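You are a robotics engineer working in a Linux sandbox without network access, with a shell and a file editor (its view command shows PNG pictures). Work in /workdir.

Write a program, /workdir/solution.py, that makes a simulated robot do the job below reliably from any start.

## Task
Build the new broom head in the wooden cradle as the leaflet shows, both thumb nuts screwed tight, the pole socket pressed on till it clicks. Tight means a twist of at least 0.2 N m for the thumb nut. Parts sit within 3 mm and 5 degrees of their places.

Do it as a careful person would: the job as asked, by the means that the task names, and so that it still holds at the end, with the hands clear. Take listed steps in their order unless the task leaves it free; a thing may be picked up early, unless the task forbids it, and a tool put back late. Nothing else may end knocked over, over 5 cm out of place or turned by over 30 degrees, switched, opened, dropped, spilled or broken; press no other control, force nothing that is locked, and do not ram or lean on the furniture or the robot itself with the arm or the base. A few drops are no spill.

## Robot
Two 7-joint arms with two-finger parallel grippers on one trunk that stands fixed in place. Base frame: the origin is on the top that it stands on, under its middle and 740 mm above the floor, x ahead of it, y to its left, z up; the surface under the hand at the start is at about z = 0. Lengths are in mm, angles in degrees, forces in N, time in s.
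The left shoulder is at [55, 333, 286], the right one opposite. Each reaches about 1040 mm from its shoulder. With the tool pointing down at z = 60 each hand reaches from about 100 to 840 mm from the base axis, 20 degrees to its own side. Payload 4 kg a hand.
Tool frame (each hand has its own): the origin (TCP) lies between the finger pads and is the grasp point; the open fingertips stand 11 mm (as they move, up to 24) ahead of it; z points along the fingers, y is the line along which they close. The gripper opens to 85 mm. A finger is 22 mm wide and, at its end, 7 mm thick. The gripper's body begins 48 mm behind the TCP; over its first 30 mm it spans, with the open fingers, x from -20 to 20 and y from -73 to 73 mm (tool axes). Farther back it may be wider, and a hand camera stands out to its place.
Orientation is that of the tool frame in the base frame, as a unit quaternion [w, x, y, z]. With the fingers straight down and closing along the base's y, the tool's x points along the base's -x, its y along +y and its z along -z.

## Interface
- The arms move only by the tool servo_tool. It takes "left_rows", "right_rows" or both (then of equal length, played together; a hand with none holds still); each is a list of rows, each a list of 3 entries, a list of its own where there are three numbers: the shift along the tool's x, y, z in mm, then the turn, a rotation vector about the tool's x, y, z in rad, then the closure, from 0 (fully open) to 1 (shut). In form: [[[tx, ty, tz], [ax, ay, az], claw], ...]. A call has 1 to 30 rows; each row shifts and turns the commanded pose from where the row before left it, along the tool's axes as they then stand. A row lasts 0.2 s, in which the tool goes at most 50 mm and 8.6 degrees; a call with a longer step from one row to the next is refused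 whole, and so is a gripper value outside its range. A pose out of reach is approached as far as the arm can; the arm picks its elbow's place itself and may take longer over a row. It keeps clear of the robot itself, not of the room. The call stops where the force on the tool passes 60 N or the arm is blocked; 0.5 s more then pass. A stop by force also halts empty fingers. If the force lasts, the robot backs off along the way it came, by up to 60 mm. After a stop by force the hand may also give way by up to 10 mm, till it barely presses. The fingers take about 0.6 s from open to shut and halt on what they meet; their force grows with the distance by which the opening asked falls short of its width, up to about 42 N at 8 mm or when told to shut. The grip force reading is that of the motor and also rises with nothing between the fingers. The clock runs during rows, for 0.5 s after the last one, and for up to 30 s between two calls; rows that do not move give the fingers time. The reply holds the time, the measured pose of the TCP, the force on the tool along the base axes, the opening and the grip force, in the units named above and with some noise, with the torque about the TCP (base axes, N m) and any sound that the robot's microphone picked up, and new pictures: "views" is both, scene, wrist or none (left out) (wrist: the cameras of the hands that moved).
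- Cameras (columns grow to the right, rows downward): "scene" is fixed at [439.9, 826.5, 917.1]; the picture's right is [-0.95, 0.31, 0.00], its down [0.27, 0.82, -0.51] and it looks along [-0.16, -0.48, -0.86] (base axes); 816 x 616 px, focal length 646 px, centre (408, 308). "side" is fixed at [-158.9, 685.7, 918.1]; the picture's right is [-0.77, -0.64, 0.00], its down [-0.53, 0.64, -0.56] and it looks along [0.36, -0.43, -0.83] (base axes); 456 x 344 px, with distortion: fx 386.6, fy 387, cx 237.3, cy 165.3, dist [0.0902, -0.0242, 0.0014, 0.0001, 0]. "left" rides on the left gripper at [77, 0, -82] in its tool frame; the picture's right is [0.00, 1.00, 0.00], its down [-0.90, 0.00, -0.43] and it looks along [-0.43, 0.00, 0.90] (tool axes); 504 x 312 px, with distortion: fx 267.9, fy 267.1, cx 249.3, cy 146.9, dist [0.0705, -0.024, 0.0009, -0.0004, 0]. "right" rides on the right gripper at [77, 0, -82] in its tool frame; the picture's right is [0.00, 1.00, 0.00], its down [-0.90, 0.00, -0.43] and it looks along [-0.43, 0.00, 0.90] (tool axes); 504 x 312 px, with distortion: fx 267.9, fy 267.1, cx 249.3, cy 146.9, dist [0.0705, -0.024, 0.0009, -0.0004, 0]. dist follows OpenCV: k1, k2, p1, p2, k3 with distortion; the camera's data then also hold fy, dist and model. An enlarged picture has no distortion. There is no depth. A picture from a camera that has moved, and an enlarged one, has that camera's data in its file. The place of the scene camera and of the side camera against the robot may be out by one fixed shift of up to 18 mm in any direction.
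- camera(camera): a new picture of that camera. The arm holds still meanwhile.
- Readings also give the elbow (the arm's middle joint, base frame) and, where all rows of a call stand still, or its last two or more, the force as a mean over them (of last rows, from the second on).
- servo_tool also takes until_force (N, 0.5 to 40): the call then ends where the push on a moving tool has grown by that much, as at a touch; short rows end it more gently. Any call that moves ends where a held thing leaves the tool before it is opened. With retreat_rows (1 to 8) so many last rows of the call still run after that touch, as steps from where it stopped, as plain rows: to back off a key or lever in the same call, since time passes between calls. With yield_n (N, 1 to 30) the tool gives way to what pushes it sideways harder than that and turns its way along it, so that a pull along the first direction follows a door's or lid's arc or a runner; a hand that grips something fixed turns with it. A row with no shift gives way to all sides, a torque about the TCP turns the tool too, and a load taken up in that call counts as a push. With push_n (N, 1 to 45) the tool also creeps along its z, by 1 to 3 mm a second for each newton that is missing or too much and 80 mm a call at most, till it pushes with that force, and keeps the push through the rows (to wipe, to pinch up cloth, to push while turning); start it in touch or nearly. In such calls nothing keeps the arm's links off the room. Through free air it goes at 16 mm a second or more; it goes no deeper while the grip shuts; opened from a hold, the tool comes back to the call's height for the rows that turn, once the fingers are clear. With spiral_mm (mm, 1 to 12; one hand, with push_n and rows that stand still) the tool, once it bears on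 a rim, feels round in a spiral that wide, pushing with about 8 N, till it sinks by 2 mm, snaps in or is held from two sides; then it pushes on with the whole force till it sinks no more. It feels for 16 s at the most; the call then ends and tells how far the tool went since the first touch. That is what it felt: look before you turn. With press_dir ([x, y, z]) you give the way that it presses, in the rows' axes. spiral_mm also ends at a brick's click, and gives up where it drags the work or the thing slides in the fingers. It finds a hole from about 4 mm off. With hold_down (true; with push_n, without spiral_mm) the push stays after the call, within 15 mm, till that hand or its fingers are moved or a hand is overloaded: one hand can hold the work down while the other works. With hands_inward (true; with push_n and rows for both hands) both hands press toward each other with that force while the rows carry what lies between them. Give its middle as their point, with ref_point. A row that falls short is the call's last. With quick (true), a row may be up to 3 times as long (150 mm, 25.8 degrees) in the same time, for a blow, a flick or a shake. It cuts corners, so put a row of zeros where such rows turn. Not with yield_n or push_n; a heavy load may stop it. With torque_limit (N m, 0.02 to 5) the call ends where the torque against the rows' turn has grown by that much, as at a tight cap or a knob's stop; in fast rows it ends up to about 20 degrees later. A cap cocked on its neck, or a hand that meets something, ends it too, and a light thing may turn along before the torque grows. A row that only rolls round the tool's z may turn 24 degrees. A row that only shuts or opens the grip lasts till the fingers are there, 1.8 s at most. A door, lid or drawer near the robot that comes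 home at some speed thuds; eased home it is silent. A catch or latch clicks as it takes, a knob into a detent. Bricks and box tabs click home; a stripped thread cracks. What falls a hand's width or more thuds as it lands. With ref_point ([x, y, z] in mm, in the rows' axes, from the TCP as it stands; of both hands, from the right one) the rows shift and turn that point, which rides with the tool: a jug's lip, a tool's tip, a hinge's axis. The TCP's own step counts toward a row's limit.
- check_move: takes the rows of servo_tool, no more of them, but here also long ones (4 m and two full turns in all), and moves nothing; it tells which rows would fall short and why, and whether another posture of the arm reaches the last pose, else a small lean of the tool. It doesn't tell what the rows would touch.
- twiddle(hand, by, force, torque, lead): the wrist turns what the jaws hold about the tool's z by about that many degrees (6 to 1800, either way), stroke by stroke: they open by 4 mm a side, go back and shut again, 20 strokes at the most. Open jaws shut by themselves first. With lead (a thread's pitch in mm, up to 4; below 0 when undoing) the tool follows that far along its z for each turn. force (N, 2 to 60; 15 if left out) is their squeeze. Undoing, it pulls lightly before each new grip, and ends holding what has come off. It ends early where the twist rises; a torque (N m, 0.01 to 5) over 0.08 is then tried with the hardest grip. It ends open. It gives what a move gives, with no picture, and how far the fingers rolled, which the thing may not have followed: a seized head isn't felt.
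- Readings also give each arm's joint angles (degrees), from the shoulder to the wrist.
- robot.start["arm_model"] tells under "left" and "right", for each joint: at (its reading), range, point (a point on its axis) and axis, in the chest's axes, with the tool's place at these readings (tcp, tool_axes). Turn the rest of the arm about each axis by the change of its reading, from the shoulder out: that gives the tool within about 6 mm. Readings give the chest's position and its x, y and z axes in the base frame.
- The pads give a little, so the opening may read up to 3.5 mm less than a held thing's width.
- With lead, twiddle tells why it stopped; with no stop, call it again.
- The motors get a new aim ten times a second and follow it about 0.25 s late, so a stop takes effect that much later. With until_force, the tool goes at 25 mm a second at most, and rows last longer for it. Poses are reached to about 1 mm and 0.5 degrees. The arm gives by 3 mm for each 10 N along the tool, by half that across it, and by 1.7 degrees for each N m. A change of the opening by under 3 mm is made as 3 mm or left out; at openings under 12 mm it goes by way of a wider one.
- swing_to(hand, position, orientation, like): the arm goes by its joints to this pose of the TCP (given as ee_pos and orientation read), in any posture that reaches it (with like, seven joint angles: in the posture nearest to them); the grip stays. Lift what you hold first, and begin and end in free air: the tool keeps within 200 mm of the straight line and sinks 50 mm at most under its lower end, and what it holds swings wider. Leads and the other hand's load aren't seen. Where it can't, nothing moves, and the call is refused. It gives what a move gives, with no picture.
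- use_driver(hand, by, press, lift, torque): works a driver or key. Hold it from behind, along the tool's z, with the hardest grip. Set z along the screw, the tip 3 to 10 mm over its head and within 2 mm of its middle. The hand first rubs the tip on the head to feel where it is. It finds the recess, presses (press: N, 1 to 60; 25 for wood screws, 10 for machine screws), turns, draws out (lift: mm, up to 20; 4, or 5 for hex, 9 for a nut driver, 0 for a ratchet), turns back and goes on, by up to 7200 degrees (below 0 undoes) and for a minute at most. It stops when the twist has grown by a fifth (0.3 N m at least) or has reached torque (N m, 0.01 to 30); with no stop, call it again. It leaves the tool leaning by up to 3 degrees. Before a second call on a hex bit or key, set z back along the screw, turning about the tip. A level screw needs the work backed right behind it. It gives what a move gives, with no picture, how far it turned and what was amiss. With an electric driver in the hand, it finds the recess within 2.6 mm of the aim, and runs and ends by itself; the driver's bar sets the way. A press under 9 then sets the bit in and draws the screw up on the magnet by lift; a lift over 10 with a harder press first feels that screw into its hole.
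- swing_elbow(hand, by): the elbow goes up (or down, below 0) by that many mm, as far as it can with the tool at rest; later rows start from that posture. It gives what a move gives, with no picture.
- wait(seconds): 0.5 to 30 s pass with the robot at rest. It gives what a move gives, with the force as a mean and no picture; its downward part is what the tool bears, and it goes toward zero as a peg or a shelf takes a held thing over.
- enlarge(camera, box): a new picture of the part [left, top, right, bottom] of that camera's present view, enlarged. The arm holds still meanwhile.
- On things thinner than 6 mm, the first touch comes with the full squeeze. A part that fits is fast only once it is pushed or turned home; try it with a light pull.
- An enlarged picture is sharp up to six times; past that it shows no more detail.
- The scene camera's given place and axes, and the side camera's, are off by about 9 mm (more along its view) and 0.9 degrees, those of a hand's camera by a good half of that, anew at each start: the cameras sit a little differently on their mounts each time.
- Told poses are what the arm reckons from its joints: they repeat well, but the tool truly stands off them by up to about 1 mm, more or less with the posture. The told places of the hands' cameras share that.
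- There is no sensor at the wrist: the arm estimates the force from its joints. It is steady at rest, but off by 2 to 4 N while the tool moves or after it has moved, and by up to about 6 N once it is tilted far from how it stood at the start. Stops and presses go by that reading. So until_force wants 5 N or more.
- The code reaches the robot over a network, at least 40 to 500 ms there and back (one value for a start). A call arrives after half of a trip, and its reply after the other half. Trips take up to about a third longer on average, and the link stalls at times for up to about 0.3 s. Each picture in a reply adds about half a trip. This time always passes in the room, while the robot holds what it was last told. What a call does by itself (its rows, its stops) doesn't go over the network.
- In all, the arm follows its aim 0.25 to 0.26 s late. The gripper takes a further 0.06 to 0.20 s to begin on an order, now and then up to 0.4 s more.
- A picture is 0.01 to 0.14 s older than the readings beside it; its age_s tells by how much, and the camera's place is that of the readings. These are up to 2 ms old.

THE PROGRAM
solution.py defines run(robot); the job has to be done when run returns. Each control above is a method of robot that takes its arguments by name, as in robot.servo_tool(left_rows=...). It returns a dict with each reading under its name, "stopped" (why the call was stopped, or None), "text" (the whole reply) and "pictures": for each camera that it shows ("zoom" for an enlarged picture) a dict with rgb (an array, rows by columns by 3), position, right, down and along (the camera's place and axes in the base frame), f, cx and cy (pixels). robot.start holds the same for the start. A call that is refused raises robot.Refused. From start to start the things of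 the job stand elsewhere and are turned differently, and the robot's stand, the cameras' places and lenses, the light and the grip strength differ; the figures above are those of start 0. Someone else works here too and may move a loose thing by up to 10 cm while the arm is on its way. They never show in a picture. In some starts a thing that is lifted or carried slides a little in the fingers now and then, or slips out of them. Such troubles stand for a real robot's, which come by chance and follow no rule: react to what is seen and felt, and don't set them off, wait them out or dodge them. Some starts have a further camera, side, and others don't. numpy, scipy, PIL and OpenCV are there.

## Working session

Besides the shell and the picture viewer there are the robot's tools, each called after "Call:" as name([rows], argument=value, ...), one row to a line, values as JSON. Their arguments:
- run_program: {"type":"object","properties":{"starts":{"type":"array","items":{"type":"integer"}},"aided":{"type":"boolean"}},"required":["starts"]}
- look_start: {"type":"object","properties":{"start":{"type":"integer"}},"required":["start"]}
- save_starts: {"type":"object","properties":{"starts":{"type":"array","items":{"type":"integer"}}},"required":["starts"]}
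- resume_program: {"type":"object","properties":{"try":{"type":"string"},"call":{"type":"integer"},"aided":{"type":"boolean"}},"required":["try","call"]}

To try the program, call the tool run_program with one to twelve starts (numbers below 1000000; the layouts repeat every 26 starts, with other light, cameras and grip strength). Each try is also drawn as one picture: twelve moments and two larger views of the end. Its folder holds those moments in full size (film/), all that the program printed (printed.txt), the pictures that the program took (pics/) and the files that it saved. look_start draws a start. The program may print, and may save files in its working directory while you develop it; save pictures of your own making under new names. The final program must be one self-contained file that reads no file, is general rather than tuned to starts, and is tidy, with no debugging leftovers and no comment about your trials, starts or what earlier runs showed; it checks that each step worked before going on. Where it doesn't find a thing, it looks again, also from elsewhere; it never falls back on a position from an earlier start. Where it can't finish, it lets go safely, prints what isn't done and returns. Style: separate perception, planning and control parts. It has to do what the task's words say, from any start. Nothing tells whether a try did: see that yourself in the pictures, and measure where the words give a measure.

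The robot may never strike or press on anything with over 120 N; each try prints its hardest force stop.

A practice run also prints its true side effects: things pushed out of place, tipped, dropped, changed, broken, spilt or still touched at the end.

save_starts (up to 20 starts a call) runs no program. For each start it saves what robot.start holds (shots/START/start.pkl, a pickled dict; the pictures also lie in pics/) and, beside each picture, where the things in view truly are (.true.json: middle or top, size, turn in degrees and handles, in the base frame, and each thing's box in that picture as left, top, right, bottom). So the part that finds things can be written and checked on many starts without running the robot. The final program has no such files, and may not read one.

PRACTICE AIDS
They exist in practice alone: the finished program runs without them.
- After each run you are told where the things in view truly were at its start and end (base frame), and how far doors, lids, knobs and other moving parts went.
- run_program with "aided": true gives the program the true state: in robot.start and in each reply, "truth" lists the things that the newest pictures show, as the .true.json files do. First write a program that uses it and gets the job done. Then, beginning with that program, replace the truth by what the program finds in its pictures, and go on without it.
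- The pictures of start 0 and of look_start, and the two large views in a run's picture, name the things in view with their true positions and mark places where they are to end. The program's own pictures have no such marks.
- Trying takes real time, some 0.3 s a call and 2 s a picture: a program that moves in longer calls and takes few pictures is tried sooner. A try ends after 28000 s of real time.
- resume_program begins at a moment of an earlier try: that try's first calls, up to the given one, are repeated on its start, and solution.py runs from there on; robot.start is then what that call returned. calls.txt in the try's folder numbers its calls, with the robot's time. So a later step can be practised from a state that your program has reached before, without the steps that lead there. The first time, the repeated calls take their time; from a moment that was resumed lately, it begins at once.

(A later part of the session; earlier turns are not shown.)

```bash
cd /workdir; cat src/00_geometry.py; cat src/35_grasps.py
```

```text
"""Builds the broom head in its cradle.

Lengths are in mm and angles in degrees; poses are 4 x 4 matrices in the base frame.
The file runs from geometry and part models over perception, planning and control to the job.
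"""
import functools
import itertools
from typing import NamedTuple

import cv2
import numpy as np
from scipy.ndimage import distance_transform_edt, gaussian_filter
from scipy.sparse.csgraph import dijkstra
from scipy.spatial.transform import Rotation

HANDS = ("left", "right")


class Trouble(Exception):
    """A step did not work out."""


class Dropped(Trouble):
    """A part has left the fingers near a point."""

    def __init__(self, point):
        super().__init__("the part slipped out of the fingers")
        self.point = point


class NoWay(Trouble):
    """An arm cannot get where it is wanted."""


# ======================================================================================
# Geometry
# ======================================================================================

def pose_of(rotation, position):
    pose = np.eye(4)
    pose[:3, :3] = rotation
    pose[:3, 3] = position
    return pose


def shift(x=0.0, y=0.0, z=0.0):
    return pose_of(np.eye(3), (x, y, z))


def turn(axis, degrees):
    return pose_of(Rotation.from_euler(axis, degrees, degrees=True).as_matrix(), (0, 0, 0))


def motion(step):
    """The pose change for three shifts and a rotation vector in rad."""
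    return pose_of(Rotation.from_rotvec(step[3:]).as_matrix(), step[:3])


def step_of(pose):
    return np.r_[pose[:3, 3], Rotation.from_matrix(pose[:3, :3]).as_rotvec()]


def inverse(pose):
    return pose_of(pose[:3, :3].T, -pose[:3, :3].T @ pose[:3, 3])


def carry(pose, points):
    return np.asarray(points, float) @ pose[:3, :3].T + pose[:3, 3]


def unit(vectors):
    vectors = np.asarray(vectors, float)
    return vectors / np.maximum(np.linalg.norm(vectors, axis=-1, keepdims=True), 1e-9)


def difference(first, second):
    """Distance and angle between two poses."""
    step = step_of(inverse(first) @ second)
    return np.linalg.norm(step[:3]), np.degrees(np.linalg.norm(step[3:]))


def raised(pose, height):
    return shift(z=height) @ pose


class Solid:
    """A convex body between a lower and an upper polygon."""

    def __init__(self, lower, upper, bottom, top, smooth=False):
        count = len(lower)
        low, high = np.c_[lower, np.full(count, bottom)], np.c_[upper, np.full(count, top)]
        next_low, next_high = np.roll(low, -1, 0), np.roll(high, -1, 0)
        sides = unit(np.cross(next_low - low, high - low))
        up = np.array([0.0, 0.0, 1.0])
        self.corners = np.r_[low, high]
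        self.planes = np.r_[np.c_[sides, (sides * low).sum(1)], [[0, 0, -1, -bottom], [0, 0, 1, top]]]
        self.edges = []
        for i in range(count):
            self.edges += [(low[i], next_low[i], sides[i], -up, False),
                           (high[i], next_high[i], sides[i], up, False),
                           (low[i], high[i], sides[i], sides[i - 1], smooth)]


def rectangle(x0, x1, y0, y1):
    (x0, x1), (y0, y1) = sorted((x0, x1)), sorted((y0, y1))
    return np.array([[x0, y0], [x1, y0], [x1, y1], [x0, y1]], float)


def circle(radius, x=0.0, count=20):
    angles = 2 * np.pi * np.arange(count) / count
    return np.c_[x + radius * np.cos(angles), radius * np.sin(angles)]


def box(x0, x1, y0, y1, bottom, top):
    return Solid(rectangle(x0, x1, y0, y1), rectangle(x0, x1, y0, y1), bottom, top)


def slab(half_length, half_width, bottom, top):
    return box(-half_length, half_length, -half_width, half_width, bottom, top)


def cone(low_radius, high_radius, bottom, top, x=0.0):
    return Solid(circle(low_radius, x), circle(high_radius, x), bottom, top, smooth=True)


def hole(radius, z, facing, x=0.0):
    """The rim of a round hole in a face that looks up (1) or down (-1)."""
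    rim = np.c_[circle(radius, x, 12), np.full(12, z)]
    normal = np.array([0.0, 0.0, facing])
    return [(a, b, normal, normal, False) for a, b in zip(rim, np.roll(rim, -1, 0))]


class Shape:
    """A union of solids, with points along the edges that a camera can see."""

    def __init__(self, solids, rims=(), spacing=3.0):
        most = max(len(solid.planes) for solid in solids)
        self.planes = np.array([np.resize(solid.planes, (most, 4)) for solid in solids])
        self.corners = np.concatenate([solid.corners for solid in solids])
        self.low, self.high = self.corners.min(0), self.corners.max(0)
        self.middle = (self.low + self.high) / 2
        edges = self._sample([edge for solid in solids for edge in solid.edges], spacing)
        point, _, first, second, smooth = edges
        filled = sum(self.distance(point + 0.1 * (a * first + b * second)) < 0
                     for a in (-1, 1) for b in (-1, 1))
        real = np.where(smooth, self.distance(point) > -0.05, filled % 2 == 1)
        edges = [column[real] for column in edges]
        if rims:
            edges = [np.concatenate(pair) for pair in zip(edges, self._sample(rims, spacing))]
        self.points, self.tangents, self.first_normals, self.second_normals, self.smooth = edges

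    @staticmethod
    def _sample(edges, spacing):
        rows = []
        for start, end, first, second, smooth in edges:
            count = max(1, round(np.linalg.norm(end - start) / spacing))
            rows += [(start + (end - start) * (i + 0.5) / count, unit(end - start), first, second, smooth)
                     for i in range(count)]
        return [np.array(column) for column in zip(*rows)]

    def _heights(self, points):
        return np.tensordot(points, self.planes[..., :3], (-1, -1)) - self.planes[..., 3]

    def distance(self, points):
        """A lower bound of the distance from the shape, negative inside it."""
        return self._heights(points).max(-1).min(-1)

    def hides(self, points, eye):
        """Which of the points lie behind the shape, seen from the eye."""
        length = np.linalg.norm(eye - points, axis=1)[:, None]
        off_line = np.linalg.norm(np.cross(self.middle - points, eye - points), axis=1) / length[:, 0]
        if not (off_line < np.linalg.norm(self.high - self.middle)).any():
            return np.zeros(len(points), bool)
        start = self._heights(points) + 0.05
        rate = (self._heights(eye) + 0.05 - start) / length[..., None]
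        crossing = -start / np.where(np.abs(rate) < 1e-9, 1e-9, rate)
        enters = np.where(rate <= -1e-9, crossing, 0.3).max(-1)
        leaves = np.where(rate > -1e-9, crossing, np.inf).min(-1)
        return (np.maximum(enters, 0.3) < np.minimum(leaves, length)).any(1)

    def facing(self, eye):
        """Which edge points are on a side turned to the eye, and which on an outline."""
        first = ((eye - self.points) * self.first_normals).sum(1) > 0
        second = ((eye - self.points) * self.second_normals).sum(1) > 0
        return np.where(self.smooth, first != second, first | second), first != second

    def balls(self, spacing=14.0):
        """Balls (x, y, z, radius) that about fill the shape."""
        size = self.high - self.low
        radius = min(size.min() / 2, spacing * 0.6)
        axes = [np.linspace(low + radius, high - radius, int(np.ceil((high - low - 2 * radius) / spacing)) + 1)
                for low, high in zip(self.low, self.high)]
        grid = np.array(list(itertools.product(*axes)))
        grid = grid[self.distance(grid) < radius * 0.7]
        return np.c_[grid, np.full(len(grid), radius)]


# ---- Grasps

LOOK_BACK = 125.0
DOWN = turn("x", 180)
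# How far a part has to be above its seat to be free of it.
SEAT_DEPTH = {"frame": 8, "strip": 67, "block": 67, "cover": 37, "nut": 6, "socket": 6}
# The rolls at which a fallen round part may be set down in between, so as to turn it over.
TURNING_ROLLS = {"nut": [90], "socket": [0]}
MEETING_POINTS = [(400, 0, 340), (400, 130, 340), (400, -130, 340), (350, 0, 450)]


class Grasp(NamedTuple):
    """The tool's pose on a part, the part's width there, and whether the part can be seated from it."""
    cost: float
    pose: np.ndarray
    width: float
    seating: bool

    @property
    def balls(self):
        return hand_balls(opening_for(self.width))


class Reach(NamedTuple):
    """How a hand gets to a part: its grasp, and the posture in which it first stands back from it."""
    cost: float
    hand: str
    grasp: Grasp
    joints: np.ndarray


def opening_for(width):
    return min(width + 16, 85.0)


def closing_directions(thing, grip):
    """The lines along which the fingers may close on a thing as it lies."""
    axis = thing.pose[:3, 2]
    if thing.kind not in ROUND or grip.closing is UPWARD:
        lines = [thing.pose[:3, :3] @ grip.closing]
    elif abs(axis[2]) > 0.7:
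        lines = [thing.pose[:3, :3] @ turn("z", heading)[:3, 0] for heading in range(0, 180, 30)]
    else:
        lines = [Rotation.from_rotvec(axis * roll, degrees=True).apply(unit(np.cross(axis, UPWARD)))
                 for roll in (0, -12, 12, -24, 24)]
    return [side * line for line in lines for side in SIDES if abs(line[2]) < 0.8]


def slant(direction):
    """The angle of a direction from straight down."""
    return np.degrees(np.arccos(np.clip(-direction[2], -1, 1)))


def tip_corners(width):
    """The outer corners of the fingertips, opened for this width, about the middle between them."""
    return np.array([(x, side * (opening_for(width) / 2 + 7), 0) for x in (-11, 11) for side in SIDES])


def deepest(thing, grip, tips, supports):
    """How far the fingertips can go on from a pose without meeting the table, the thing or what it lies on."""
    depths = np.arange(12, -4, -0.5)
    corners = carry(tips, tip_corners(grip.width) + depths[:, None, None] * UPWARD)
    free = corners[..., 2] > (1.8 if thing.fallen else 2.5)
    free &= carry(inverse(thing.pose), corners)[..., 2] > grip.floor
    for support in supports:
        free &= support.shape.distance(carry(inverse(support.pose), corners)) > 2.5
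    half = grip.width / 2 + 1.5
    pads = np.array(list(itertools.product((-11, 0, 11), (-half, half), range(-40, 1, 2))))
    for depth in depths[free.all(1)]:
        if thing.shape.distance(carry(inverse(thing.pose) @ tips @ shift(z=depth), pads)).min() > 0:
            return depth
    return None


def grasps(thing, grips, supports=(), most_slant=65):
    """The ways to hold a thing as it lies by these grips."""
    found = []
    for grip in grips:
        for across, tilt, offset in itertools.product(closing_directions(thing, grip), range(-180, 180, 15),
                                                      grip.offsets):
            ahead = unit(np.cross(across, -UPWARD))
            tips = (pose_of(np.c_[ahead, across, np.cross(ahead, across)], carry(thing.pose, grip.point))
                    @ turn("y", tilt) @ shift(offset))
            depth = deepest(thing, grip, tips, supports) if slant(tips[:3, 2]) < most_slant else None
            if depth is None:
                continue
            pose = inverse(thing.pose) @ tips @ shift(z=depth - fingertip(grip.width))
            if (thing.shape.distance(carry(pose, WRIST_BALLS[:, :3])) > WRIST_BALLS[:, 3]).all():
                cost = grip.cost + (slant(tips[:3, 2]) / 22) ** 2 + (across[2] / 0.25) ** 2
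                cost += (max(3 - depth, 0) / 3) ** 2 + (offset / 8) ** 2
                found.append(Grasp(cost, pose, grip.width, np.isfinite(grip.floor)))
    return found


def hands_apart(first, second):
    """The gap between two hands on one part."""
    return gap_between(*(carry_balls(grasp.pose[None], grasp.balls)[0] for grasp in (first, second))).min()


@functools.cache
def grasps_aloft(kind):
    """The ways to hold a part that hangs in the air: those that can seat it, and further ones."""
    aloft = Thing(kind, shift(z=500))
    further = [grasp._replace(cost=8.0, seating=False) for grasp in grasps(aloft, RESCUE_GRIPS[kind], most_slant=181)]
    return grasps(aloft, GRIPS[kind], most_slant=35), further


def neighbours(thing, world, reach):
    points = carry(thing.pose, thing.shape.points[::3])
    return [other for other in world.besides(thing) if other.kind not in ("leaflet", "carton")
            and other.shape.distance(carry(inverse(other.pose), points)).min() < reach]


def lift_way(thing, world):
    """The shifts that raise a thing over what stands round it, drawing it out first where that hangs over it."""
    near, points = neighbours(thing, world, 45), carry(thing.pose, thing.shape.points[::3])
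    level = max([0.0] + [other.corners[:, 2].max() for other in near]) + 25
    rise = max(level - thing.corners[:, 2].min(), 40) * UPWARD

    def gap(way):
        moved = points + np.concatenate([np.linspace(first, last, 16) for first, last in way])[:, None]
        return min([0.0] + [other.shape.distance(carry(inverse(other.pose), moved)).min() for other in near])

    if thing.fallen:
        allowed = gap([(0 * rise, 0 * rise)]) - 1.5
        for distance, heading in [(0, 0), *itertools.product(range(15, 91, 15), range(0, 360, 45))]:
            out = distance * turn("z", heading)[:3, 0] + 2 * UPWARD
            if gap([(2 * UPWARD, out), (out, out + rise)]) > allowed:
                return [2 * UPWARD, out, out + rise][0 if distance else 2:]
    return [rise]


def seat_variants(kind, seat):
    """The poses in which a part fills a seat."""
    return [seat @ turn("z", heading) for heading in range(0, 360, 30 if kind in ROUND else 180)]


def hover(kind, tool):
    """The tool's pose high over a seat, from where the part is lined up."""
    return raised(tool, SEAT_DEPTH[kind] + (30 if kind == "cover" else 50))


def landing_slant(tool, width, slack=0.0):
    """The slant of a hand that sets a part down; infinite where it is too flat or its fingers meet the table."""
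    tips = carry(tool @ shift(z=fingertip(width)), tip_corners(width))
    return slant(tool[:3, 2]) if slant(tool[:3, 2]) < 70 and tips[:, 2].min() > 0.5 - slack else np.inf


def landing_postures(planner, hand, kind, tool, width, surroundings, slack=0.0):
    """Costs and joint angles, at the hover pose, of the postures that can put a part down at this tool pose.

    The slack, in mm, eases the gaps for a part that sits in the fingers a little otherwise than was planned.
    """
    lean = landing_slant(tool, width, slack)
    if np.isinf(lean):
        return np.zeros(0), np.zeros((0, 7))
    poses = [hover(kind, tool), tool, tool @ shift(z=-LOOK_BACK)]
    costs, joints = planner.postures(hand, poses, hand_balls(opening_for(width)), surroundings, 2 - slack)
    return costs + (lean / 22) ** 2, joints


def free_spots(thing, world):
    """Yields places on the table with room for a thing and a hand, the best first."""
    spots = np.array(list(itertools.product(range(280, 481, 40), range(-480, 481, 40), [20])), float)
    room = np.min([other.shape.distance(carry(inverse(other.pose), spots)) - 0.4 * other.shape.high[2]
                   for other in world.besides(thing)], 0)
    room = np.minimum.reduce([room, world.back - spots[:, 0] - 100, world.left - spots[:, 1] - 100,
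                              spots[:, 1] - world.right - 100])
    room -= np.linalg.norm(thing.shape.high - thing.shape.low) / 2
    for _ in range(4):
        x, y, _ = spots[(np.minimum(room, 120) - 0.1 * np.linalg.norm(spots - thing.middle, axis=1)).argmax()]
        yield x, y
        room[np.linalg.norm(spots[:, :2] - (x, y), axis=1) < 120] = -np.inf


def stagings(thing, world):
    """Yields poses on the table in which a thing may be set down in between."""
    rolls = [ROLLS[thing.kind][0]] if thing.kind not in IN_HOLDER else []
    rolls += TURNING_ROLLS.get(thing.kind, []) if thing.fallen else []
    for (x, y), heading, roll in itertools.product(free_spots(thing, world), (-90, -135, -45, 180, 0, 135, 45), rolls):
        yield rest_pose(thing.kind, x, y, heading, roll)


def meeting_poses(grasp_of):
    """Poses of a part in which the two hands on it reach in from their own sides."""
    left, right = (carry(grasp_of[hand].pose, [(0, 0, 0), (0, 0, -300)]) for hand in HANDS)
    spin = Rotation.align_vectors([ACROSS], [left[1] - right[1]])[0].as_matrix()
    centred = pose_of(spin, -spin @ (left[0] + right[0]) / 2)
    return [shift(*point) @ turn("y", roll) @ centred for point in MEETING_POINTS for roll in range(0, 360, 30)]


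class Plan(NamedTuple):
    """How a part is picked up, and where it is taken next: to its seat, the other hand or a staging place."""
    reach: Reach
    route: str
    goals: list


class Handling:
    """Plans how the hands take one part to its seat."""

    def __init__(self, planner, thing, seat, riders=()):
        self.planner, self.thing, self.seats = planner, thing, seat_variants(thing.kind, seat)
        self.surroundings = {hand: planner.surroundings(hand, [thing, *riders]) for hand in HANDS}
        self.landing_costs = {}

    def landing_cost(self, hand, grasp, goals):
        keys = []
        for goal in goals:
            tool = goal @ grasp.pose
            keys.append((hand, *np.round(tool * [5, 5, 5, 0.2]).flat))
            if keys[-1] not in self.landing_costs:
                costs, _ = landing_postures(self.planner, hand, self.thing.kind, tool, grasp.width,
                                            self.surroundings[hand])
                self.landing_costs[keys[-1]] = costs.min(initial=np.inf)
        return min(self.landing_costs[key] for key in keys)

    def reach(self, hand, grasp, pose, surroundings, lift=()):
        """The easiest way for a hand to get to the part in this pose and to lift it."""
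        tool = pose @ grasp.pose
        poses = [tool @ shift(z=-LOOK_BACK), tool, *(shift(*step) @ tool for step in lift)]
        costs, joints = self.planner.postures(hand, poses, grasp.balls, surroundings)
        return Reach(grasp.cost + costs.min(), hand, grasp, joints[costs.argmin()]) if len(costs) else UNREACHABLE

    def pick(self, thing, least_onward, onward, hand_costs):
        """The easiest pick of the part as it lies, given a lower bound and the cost of going on from a grasp."""
        world, best = self.planner.world, UNREACHABLE
        rescue, supports = (RESCUE_GRIPS[thing.kind], neighbours(thing, world, 5)) if thing.fallen else ([], [])
        options = [(grasp.cost + least_onward(grasp), grasp)
                   for grasp in grasps(thing, GRIPS[thing.kind] + rescue, supports)]
        lift = lift_way(thing, world)
        for (least, grasp), hand in itertools.product(sorted(options, key=lambda option: option[0])[:240], HANDS):
            if least >= best.cost:
                break
            reach = self.reach(hand, grasp, thing.pose, self.surroundings[hand], lift)
            if reach.cost + least - grasp.cost < best.cost:
                best = easiest([best, reach._replace(cost=reach.cost + hand_costs[hand] + onward(hand, grasp))])
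        return best

    def pick_for(self, thing, goals, hand_costs):
        """The easiest pick from which one hand can set the part down in one of the goal poses."""
        def least_onward(grasp):
            if goals is self.seats and not grasp.seating:
                return np.inf
            return (min(landing_slant(goal @ grasp.pose, grasp.width) for goal in goals) / 22) ** 2

        return self.pick(thing, least_onward, lambda hand, grasp: self.landing_cost(hand, grasp, goals), hand_costs)

    def second_grasps(self, taker, first):
        """Grasps for the taker, clear of the first: those that seat the part, or else that leave room for one."""
        def clear_of(grasp, options):
            gaps = [(hands_apart(grasp, option), option) for option in options]
            return [option._replace(cost=option.cost + 6 * max(1 - gap / 30, 0) ** 2)
                    for gap, option in gaps if gap > 12]

        def seating_after(grasp, hand):
            costed = [option._replace(cost=option.cost + self.landing_cost(hand, option, self.seats))
                      for option in clear_of(grasp, seating)]
            return sorted((option for option in costed if np.isfinite(option.cost)), key=lambda option: option.cost)

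        seating, further = grasps_aloft(self.thing.kind)
        relays = (relay._replace(cost=relay.cost + last.cost) for relay in clear_of(first, further)
                  for last in seating_after(relay, other_hand(taker))[:1])
        return (seating_after(first, taker) or sorted(relays, key=lambda option: option.cost))[:4]

    def takeover(self, taker, options, pose, giver_joints, giver_width):
        """The easiest way for a hand to get to the part as the other one holds it."""
        surroundings = self.planner.surroundings(taker, [self.thing], giver_joints, giver_width)
        return easiest(self.reach(taker, grasp, pose, surroundings) for grasp in options)

    def meetings(self, giver, first):
        """Ways to hand the part over, the easiest first: the cost, and the giver's tool pose and posture."""
        taker, found = other_hand(giver), [(np.inf, None, None)]
        for second in self.second_grasps(taker, first):
            if second.cost > found[0][0] - 2 or not (second.seating or np.isfinite(self.meetings(taker, second)[0][0])):
                continue
            for pose in meeting_poses({giver: first, taker: second}):
                tool = pose @ first.pose
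                costs, joints = self.planner.postures(giver, [tool, tool @ shift(z=-LOOK_BACK)], first.balls,
                                                      self.surroundings[giver], least_gap=10)
                if costs.min(initial=np.inf) + second.cost < found[0][0]:
                    posture = joints[costs.argmin()]
                    cost = costs.min() + self.takeover(taker, [second], pose, posture, first.width).cost
                    found = sorted([*found, (cost, tool, posture)], key=lambda way: way[0])
        return found

    def by_way_of_table(self, hand_costs, limit):
        """A plan to set the part down where it can be picked for its seat at a cost under the limit, or None."""
        for pose in stagings(self.thing, self.planner.world):
            goals, staged = seat_variants(self.thing.kind, pose), Thing(self.thing.kind, pose)
            there, staged.fallen = self.pick_for(self.thing, goals, hand_costs), self.thing.fallen
            if there.hand and self.pick_for(staged, self.seats, dict.fromkeys(HANDS, 0)).cost < limit:
                return Plan(there, "table", goals)
        return None

    def by_way_of_other_hand(self, hand_costs, limit):
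        """A plan to hand the part over at a cost under the limit, or None."""
        def least_onward(grasp):
            return min((second.cost + 3 for hand in HANDS for second in self.second_grasps(hand, grasp)),
                       default=np.inf)

        reach = self.pick(self.thing, least_onward, lambda hand, grasp: self.meetings(hand, grasp)[0][0], hand_costs)
        return Plan(reach, "other hand", self.seats) if reach.cost < limit else None

    def plan(self, hand_costs):
        """The plan for the part as it lies: straight to its seat unless a way round is much easier."""
        thing = self.thing
        direct = Plan(self.pick_for(thing, self.seats, hand_costs), "seat", self.seats)
        limit = direct.reach.cost - 6
        if limit < (20 if thing.fallen else 10) or not self.pick(thing, lambda _: 0, lambda *_: 0, hand_costs).hand:
            return direct
        return (self.by_way_of_table(hand_costs, min(limit, 20 if thing.fallen else 13))
                or thing.fallen and self.by_way_of_other_hand(hand_costs, limit) or direct)


UNREACHABLE = Reach(np.inf, None, None, None)


def easiest(reaches):
    return min(reaches, key=lambda reach: reach.cost, default=UNREACHABLE)


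def plan_upright(planner, thing, height, width, hand_costs):
    """The hand, tool pose and posture for working on a seated thing from straight above, with room to turn."""
    options = []
    tools = [shift(*thing.pose[:3, 3]) @ shift(z=height) @ turn("z", heading) @ DOWN for heading in range(0, 360, 30)]
    for hand in HANDS:
        surroundings = planner.surroundings(hand, [thing])
        crowding = max(0.0, planner.WANTED_GAP - planner.hand_gap(hand, tools, hand_balls(width), surroundings))
        for tool in tools:
            costs, joints = planner.postures(hand, [tool @ shift(z=-LOOK_BACK), tool], hand_balls(width), surroundings)
            if len(costs):
                costs = costs + hand_costs[hand] + crowding / 3 + (joints[:, 6] / 90) ** 2
                options.append((costs.min(), hand, tool, joints[costs.argmin()]))
    if not options:
        raise NoWay(f"no hand can get over the {thing.kind}")
    return min(options, key=lambda option: option[0])[1:]
```

```bash
cd /workdir; cat src/60_job.py
```

```text
# ======================================================================================
# The job
# ======================================================================================

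NUT_TORQUE = 0.4
PRESS_FORCES = (20, 30, 38, 45)
ATTEMPTS = 12


class Builder:
    """Puts the broom head together, part by part."""

    def __init__(self, robot):
        self.world = World(robot.start)
        self.rig = Rig(robot, self.world)
        self.scout = Scout(self.rig, self.world)
        self.hand = HANDS[0]
        self.thing = None  # the part being worked on
        self.held = None  # its pose in the tool frame
        self.to_do = [(kind, place) for kind, (_, places) in SEATS.items() for place in places]

    @property
    def arm(self):
        return self.rig.arms[self.hand]

    def base_of(self, kind):
        return self.world.all(SEATS[kind][0])[0]

    def seat(self, kind, place):
        return self.base_of(kind).pose @ shift(*place)

    def hand_costs(self):
        return {hand: 0.0 if hand == self.hand else 0.7 for hand in HANDS}

    # ---- Taking and setting down

    def face(self, hand, tool, joints):
        """Brings an open hand to where it looks at the part from behind a tool pose."""
        self.rig.park(other_hand(hand))
        self.rig.arms[hand].grip(85)
        self.rig.travel(hand, [(tool @ shift(z=-LOOK_BACK), joints)])

    def approach(self, reach):
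        """Comes up to the part, looking from afar and from near; False where it has to be planned anew."""
        thing, known, self.hand = self.thing, self.thing.pose, reach.hand
        self.face(reach.hand, known @ reach.grasp.pose, reach.joints)
        for back in (55, LOOK_BACK, None):
            seen = self.scout.inspect(self.hand, thing)
            if seen and max(difference(known, thing.pose)) > 12:
                return False
            if seen and back != 55:
                return True
            if not seen and back != LOOK_BACK:
                raise Trouble(f"the {thing.kind} is not where it was")
            self.arm.move(thing.pose @ reach.grasp.pose @ shift(z=-back))

    def close_on(self, thing, reach):
        """Grips the part in front of a hand, which becomes the working one."""
        arm, grasp = self.rig.arms[reach.hand], reach.grasp
        tool = thing.pose @ grasp.pose
        arm.closure = closure_for(opening_for(grasp.width))
        arm.move(tool @ shift(z=-45), rest=2)
        arm.move(tool @ shift(z=-30), speed=40)
        if arm.home_in(tool, speed=25, until_force=10)["stopped"]:
            raise Trouble(f"the fingers met something on their way to the {thing.kind}")
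        arm.grip(0)
        if abs(arm.width - grasp.width) > 3.5 or arm.width < 1.5:
            raise Trouble(f"the fingers did not close on the {thing.kind}")
        self.hand, arm.held_width = reach.hand, arm.width
        self.held = motion(step_of(inverse(arm.measured) @ tool) * (1, 0, 1, 0, 1, 0)) @ inverse(grasp.pose)

    def pick(self, reach):
        """Takes and lifts the part in front of the hand."""
        self.close_on(self.thing, reach)
        self.thing.origins.append(self.thing.pose)
        self.lift(lift_way(self.thing, self.world))

    def lift(self, way):
        """Raises the held part by the shifts of a way, gently at first."""
        arm, start = self.arm, self.arm.aim
        for step in way:
            gentle = start[:3, 3] + step - arm.aim[:3, 3]
            arm.move(shift(*gentle * min(1, 35 / np.linalg.norm(gentle))) @ arm.aim, speed=50)
            if np.linalg.norm(gentle) > 35:
                arm.move(shift(*step) @ start)
        self.thing.pose = arm.aim @ self.held

    def lift_clear(self):
        self.thing.pose = self.arm.aim @ self.held
        self.lift(lift_way(self.thing, self.world)[-1:] * UPWARD)

    def carry(self, goals):
        """Swings the held part to the first goal (tool pose, joint angles) there is a way to; returns its index."""
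        thing, balls = self.thing, self.thing.shape.balls()
        self.world.things.remove(thing)
        self.rig.loads[self.hand] = np.c_[carry(self.held, balls[:, :3]), balls[:, 3]]
        try:
            return self.rig.travel(self.hand, goals)
        finally:
            thing.pose = self.arm.measured @ self.held
            self.world.things.append(thing)
            self.rig.loads[self.hand] = np.zeros((0, 4))

    def carry_over(self, goals):
        """Takes the held part over the easiest of the goal poses, and returns that one."""
        arm, kind, options = self.arm, self.thing.kind, []
        surroundings = self.rig.surroundings(self.hand, [self.thing])
        for goal in goals:
            tool = goal @ inverse(self.held)
            costs, joints = landing_postures(self.rig.planner, self.hand, kind, tool, arm.width, surroundings, slack=2)
            if len(costs):
                costs = costs + np.abs(joints - arm.joints).max(1) / 120
                options.append((costs.min(), goal, hover(kind, tool), joints[costs.argmin()]))
        options.sort(key=lambda option: option[0])
        return options[self.carry([option[2:] for option in options])][1]

    def hand_over(self, handling, grasp):
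        """Passes the held part to the other hand, and returns that one's grasp."""
        giver, taker, thing = self.arm, self.rig.arms[other_hand(self.hand)], self.thing
        ways = handling.meetings(giver.hand, grasp._replace(pose=inverse(self.held)))
        self.carry([(tool, joints) for cost, tool, joints in ways if np.isfinite(cost)])
        if not self.measure_hold():
            raise Trouble(f"the {thing.kind} was not seen in the fingers")
        options = handling.second_grasps(taker.hand, grasp._replace(pose=inverse(self.held)))
        reach = handling.takeover(taker.hand, options, thing.pose, giver.joints, giver.width)
        if not reach.hand:
            raise NoWay(f"the other hand cannot get at the {thing.kind}")
        self.face(taker.hand, thing.pose @ reach.grasp.pose, reach.joints)
        try:
            self.close_on(thing, reach)
        finally:
            idle = self.rig.arms[other_hand(self.hand)]
            idle.release()
            self.rig.park(idle.hand)
        return reach.grasp

    def lower(self, goal, feel):
        """Lowers the held part till it bears, and returns its height over the goal."""
        arm, depth, tool = self.arm, SEAT_DEPTH[self.thing.kind], goal @ inverse(self.held)
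        arm.move(raised(tool, depth + 22))
        arm.move(raised(tool, depth + 5), speed=25, until_force=8)
        height = arm.feel_down(tool) if feel else arm.touch_down(tool)
        self.thing.pose = arm.measured @ self.held
        return height

    def measure_hold(self, base=None):
        """Learns from the other hand's camera how the part now sits in the fingers; False where that sees nothing."""
        self.thing.pose = self.arm.measured @ self.held
        seen = self.scout.watch(self.hand, self.thing, base)
        self.held = inverse(self.arm.measured) @ self.thing.pose
        return seen

    def insert(self, goal):
        """Brings the held part into its seat. Where it stops off its level, the other hand looks why."""
        thing, base = self.thing, self.base_of(self.thing.kind)
        on_base, press_fit = inverse(base.pose) @ goal, thing.kind == "socket"
        for _ in range(3):
            if thing.kind != "frame":
                self.scout.line_up(self.hand, base)
            goal = base.pose @ on_base
            height = self.lower(goal, feel=True)
            if height < 2.5 and (press_fit or height > -2.5):
                return
            seen = self.measure_hold(base)
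            self.rig.park(other_hand(self.hand))
            if thing.sits_in(goal) if seen else press_fit:
                return
            self.lift_clear()
        raise Trouble(f"the {thing.kind} did not go into its place")

    def set_down(self, goal):
        """Sets the held part down away from the broom head."""
        self.lower(goal, feel=goal[2, 3] > 3 and goal[2, 2] > 0.9)
        self.thing.pose[2, 3] = goal[2, 3]

    def let_go(self):
        """Frees the working hand: what it holds goes back to where it was taken from, or else straight down."""
        if self.arm.held_width:
            try:
                self.rig.park(other_hand(self.hand))
                self.lift_clear()
                self.set_down(self.carry_over(self.thing.origins))
            except Dropped:
                pass
            except Trouble:
                self.arm.touch_down(raised(self.arm.measured, -self.thing.corners[:, 2].min()))
        if self.arm.closure:
            self.arm.release(70)

    def choose(self, kind, place):
        """The handling and the plan for the loose part that is easiest to take to a place."""
        for thing in self.world.loose(kind):
            if kind == "socket" and not thing.examined:
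                self.thing = thing
                if not self.scout.tell_ends(nearest_hand(thing), thing):
                    raise Trouble(f"the {kind} is not where it was")
                thing.examined = True
        handlings = [Handling(self.rig.planner, thing, self.seat(kind, place)) for thing in self.world.loose(kind)]
        plans = [(handling, handling.plan(self.hand_costs())) for handling in handlings]
        if not any(plan.reach.hand for _, plan in plans):
            self.thing = next(iter(self.world.loose(kind)), None)
            raise NoWay(f"no {kind} was found that a hand can take")
        return min(plans, key=lambda pair: pair[1].reach.cost)

    def bring(self, kind, place):
        """One go at taking a loose part to its place, or to somewhere from which that is easier."""
        handling, (reach, route, goals) = self.choose(kind, place)
        self.thing = handling.thing
        if not self.approach(reach):
            return
        self.pick(reach)
        if route == "table":
            self.set_down(self.carry_over(goals))
            self.arm.release()
            if self.thing.fallen:
                self.find_again(kind, self.thing.middle, anyhow=True)
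            return
        if route == "other hand":
            grasp = self.hand_over(handling, reach.grasp)
            if not (grasp.seating or self.hand_over(handling, grasp).seating):
                raise Trouble(f"no hand got a fit grip on the {kind}")
        self.insert(self.carry_over(goals))
        self.arm.release()
        if not self.scout.examine(self.hand, self.thing):
            raise Trouble(f"the {kind} is not where it was let go")
        self.note_seat(self.thing)
        if not self.thing.seated:
            raise Trouble(f"the {kind} does not sit in its place")

    def note_seat(self, thing):
        """Marks a part as seated if it was seen in one of its places."""
        for seat in [self.seat(thing.kind, place) for place in SEATS[thing.kind][1]]:
            if thing.sits_in(seat):
                thing.seated = True
                if thing.kind not in ROUND:
                    thing.level(seat[2, 3])

    def find_again(self, kind, point, anyhow):
        """Looks for the part being worked on: as it stood at the start, or else however it may lie."""
        likely = [self.seat(kind, place) for place in SEATS[kind][1] if not self.occupant(kind, place)]
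        if anyhow and self.thing in self.world.loose(kind):
            self.world.things.remove(self.thing)
            likely += [self.thing.pose, *self.thing.origins]
        else:
            self.scout.search(self.hand, point)
        if self.scout.missing(kind):
            thing = self.scout.find_fallen(self.hand, kind, point, likely)
            if thing:
                self.note_seat(thing)

    # ---- Screwing and pressing

    def get_over(self, height, width):
        """Brings a hand straight over the seated part, and returns its pose at this height on the part."""
        self.hand, tool, joints = plan_upright(self.rig.planner, self.thing, height, width, self.hand_costs())
        self.face(self.hand, tool, joints)
        if self.thing.kind == "nut" and not self.scout.inspect(self.hand, self.thing):
            raise Trouble("the nut is not on its stud")
        tool[:2, 3] = self.thing.pose[:2, 3]
        self.arm.closure = closure_for(width)
        self.arm.move(raised(tool, 35), rest=2)
        self.arm.move(raised(tool, 22), speed=40)
        return tool

    def tighten(self):
        """Screws the nut down till the twist rises to the torque."""
        tool = self.get_over(27, 42)
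        if self.arm.home_in(tool, speed=25, until_force=10)["stopped"]:
            raise Trouble("the fingers met something on their way to the nut")
        for _ in range(5):
            reason = self.arm.screw(1800, NUT_TORQUE, 1)["stopped"]
            if reason:
                break
        if "torque asked" not in (reason or ""):
            raise Trouble("the nut did not get tight")

    def press(self):
        """Presses the socket down with the shut fingers, harder and harder till it clicks."""
        tool = self.get_over(60 + fingertip(0), 0)
        arm = self.arm
        arm.touch_down(tool)
        if not any("heard: snap" in arm.move(arm.aim, rest=10, push_n=force)["text"] for force in PRESS_FORCES):
            arm.move(raised(arm.aim, -3), speed=5, rest=3)
        arm.move(raised(arm.measured, 40))

    def fasten(self, place):
        """Screws or presses the seated part home, and looks whether it got there."""
        thing = self.thing
        (self.tighten if thing.kind == "nut" else self.press)()
        self.arm.release()
        home = raised(self.seat(thing.kind, place), -HOME_TRAVEL[thing.kind])
        if not self.scout.examine(self.hand, thing) or thing.off_level(home) > SEATED:
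            raise Trouble(f"the {thing.kind} was not seen to be home")

    # ---- Putting things right

    def reseat(self, frame, seat, riders):
        """Lifts the head a little and sets it into the cradle."""
        handling = Handling(self.rig.planner, frame, seat, riders)
        goal = min(handling.seats, key=lambda variant: difference(variant, frame.pose)[1])
        reach = handling.pick_for(frame, [goal], self.hand_costs())
        if not reach.hand:
            raise NoWay("no hand can get at the head")
        self.hand = reach.hand
        self.face(reach.hand, frame.pose @ reach.grasp.pose, reach.joints)
        try:
            self.close_on(frame, reach)
            self.arm.move(raised(self.arm.aim, 12), speed=25)
            self.arm.move(raised(goal @ inverse(self.held), 16), speed=25)
            self.arm.feel_down(goal @ inverse(self.held))
        finally:
            self.arm.release()
        return goal

    def check_head(self):
        """Looks whether what has been built lies level in the cradle, and sets it back where it has ridden up."""
        parts = [thing for thing in self.world.things if thing.seated]
        if not parts:
            return
        frame, seat = self.base_of("strip"), self.seat("frame", SEATS["frame"][1][0])
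        top = next((part for part in parts if part.kind == "cover"), frame)
        places = [inverse(frame.pose) @ part.pose for part in parts]

        def put_head(pose):
            for part, place in zip(parts, places):
                part.pose = pose @ place

        for _ in range(3):
            known = frame.pose
            if not self.scout.examine(self.hand, top):
                raise Trouble("the head is no longer in the cradle")
            put_head(top.pose @ inverse(places[parts.index(top)]))
            try:
                if frame.sits_in(seat):
                    return
                known = self.reseat(frame, seat, [part for part in parts if part.kind not in ROUND])
            finally:
                put_head(known)
        raise Trouble("the head does not lie level in the cradle")

    def recover(self, kind, trouble, anyhow):
        """After a trouble: frees the hands, checks the head and finds the part again."""
        thing = self.thing
        point = trouble.point if isinstance(trouble, Dropped) else (thing or self.base_of(kind)).middle
        self.let_go()
        self.check_head()
        if thing and thing.seated:
            thing.seated = False
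            if self.scout.examine(self.hand, thing):
                self.note_seat(thing)
        if not (thing and thing.seated):
            self.find_again(kind, point, anyhow or bool(thing and (thing.origins or thing.fallen)))

    # ---- The whole job

    def occupant(self, kind, place):
        """The part that is seated at a place, if any."""
        spot = self.seat(kind, place)[:2, 3]
        return next((thing for thing in self.world.all(kind)
                     if thing.seated and np.linalg.norm(thing.pose[:2, 3] - spot) < 10), None)

    def install(self, kind, place):
        """Fills one place, going on from what is then seen where a step does not work out."""
        self.thing, trouble, troubles = None, None, 0
        for _ in range(ATTEMPTS):
            try:
                if trouble:
                    self.recover(kind, trouble, anyhow=troubles % 2 == 0)
                trouble = None
                if not self.occupant(kind, place):
                    self.bring(kind, place)
                if self.occupant(kind, place):
                    self.thing = self.occupant(kind, place)
                    if kind in HOME_TRAVEL:
                        self.fasten(place)
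                    return
            except Trouble as error:
                trouble, troubles = error, troubles + 1
        raise trouble or Trouble(f"the {kind} could not be brought to its place")

    def build(self):
        self.scout.survey()
        while self.to_do:
            self.install(*self.to_do[0])
            self.to_do.pop(0)
        self.check_head()

    def stand_back(self):
        """Lets go of anything that is held and takes both hands away, as far as that can be done safely."""
        for step in (self.let_go, lambda: self.rig.park(self.hand), lambda: self.rig.park(other_hand(self.hand))):
            try:
                step()
            except Exception as trouble:
                print(f"While standing back: {trouble}.")


def run(robot):
    builder = Builder(robot)
    try:
        builder.build()
        print("The broom head is built.")
    except Exception as trouble:
        left = ", ".join(kind for kind, _ in builder.to_do) or "the last check of the head"
        print(f"Stopped because {trouble}. Not done: {left}.")
    builder.stand_back()
```

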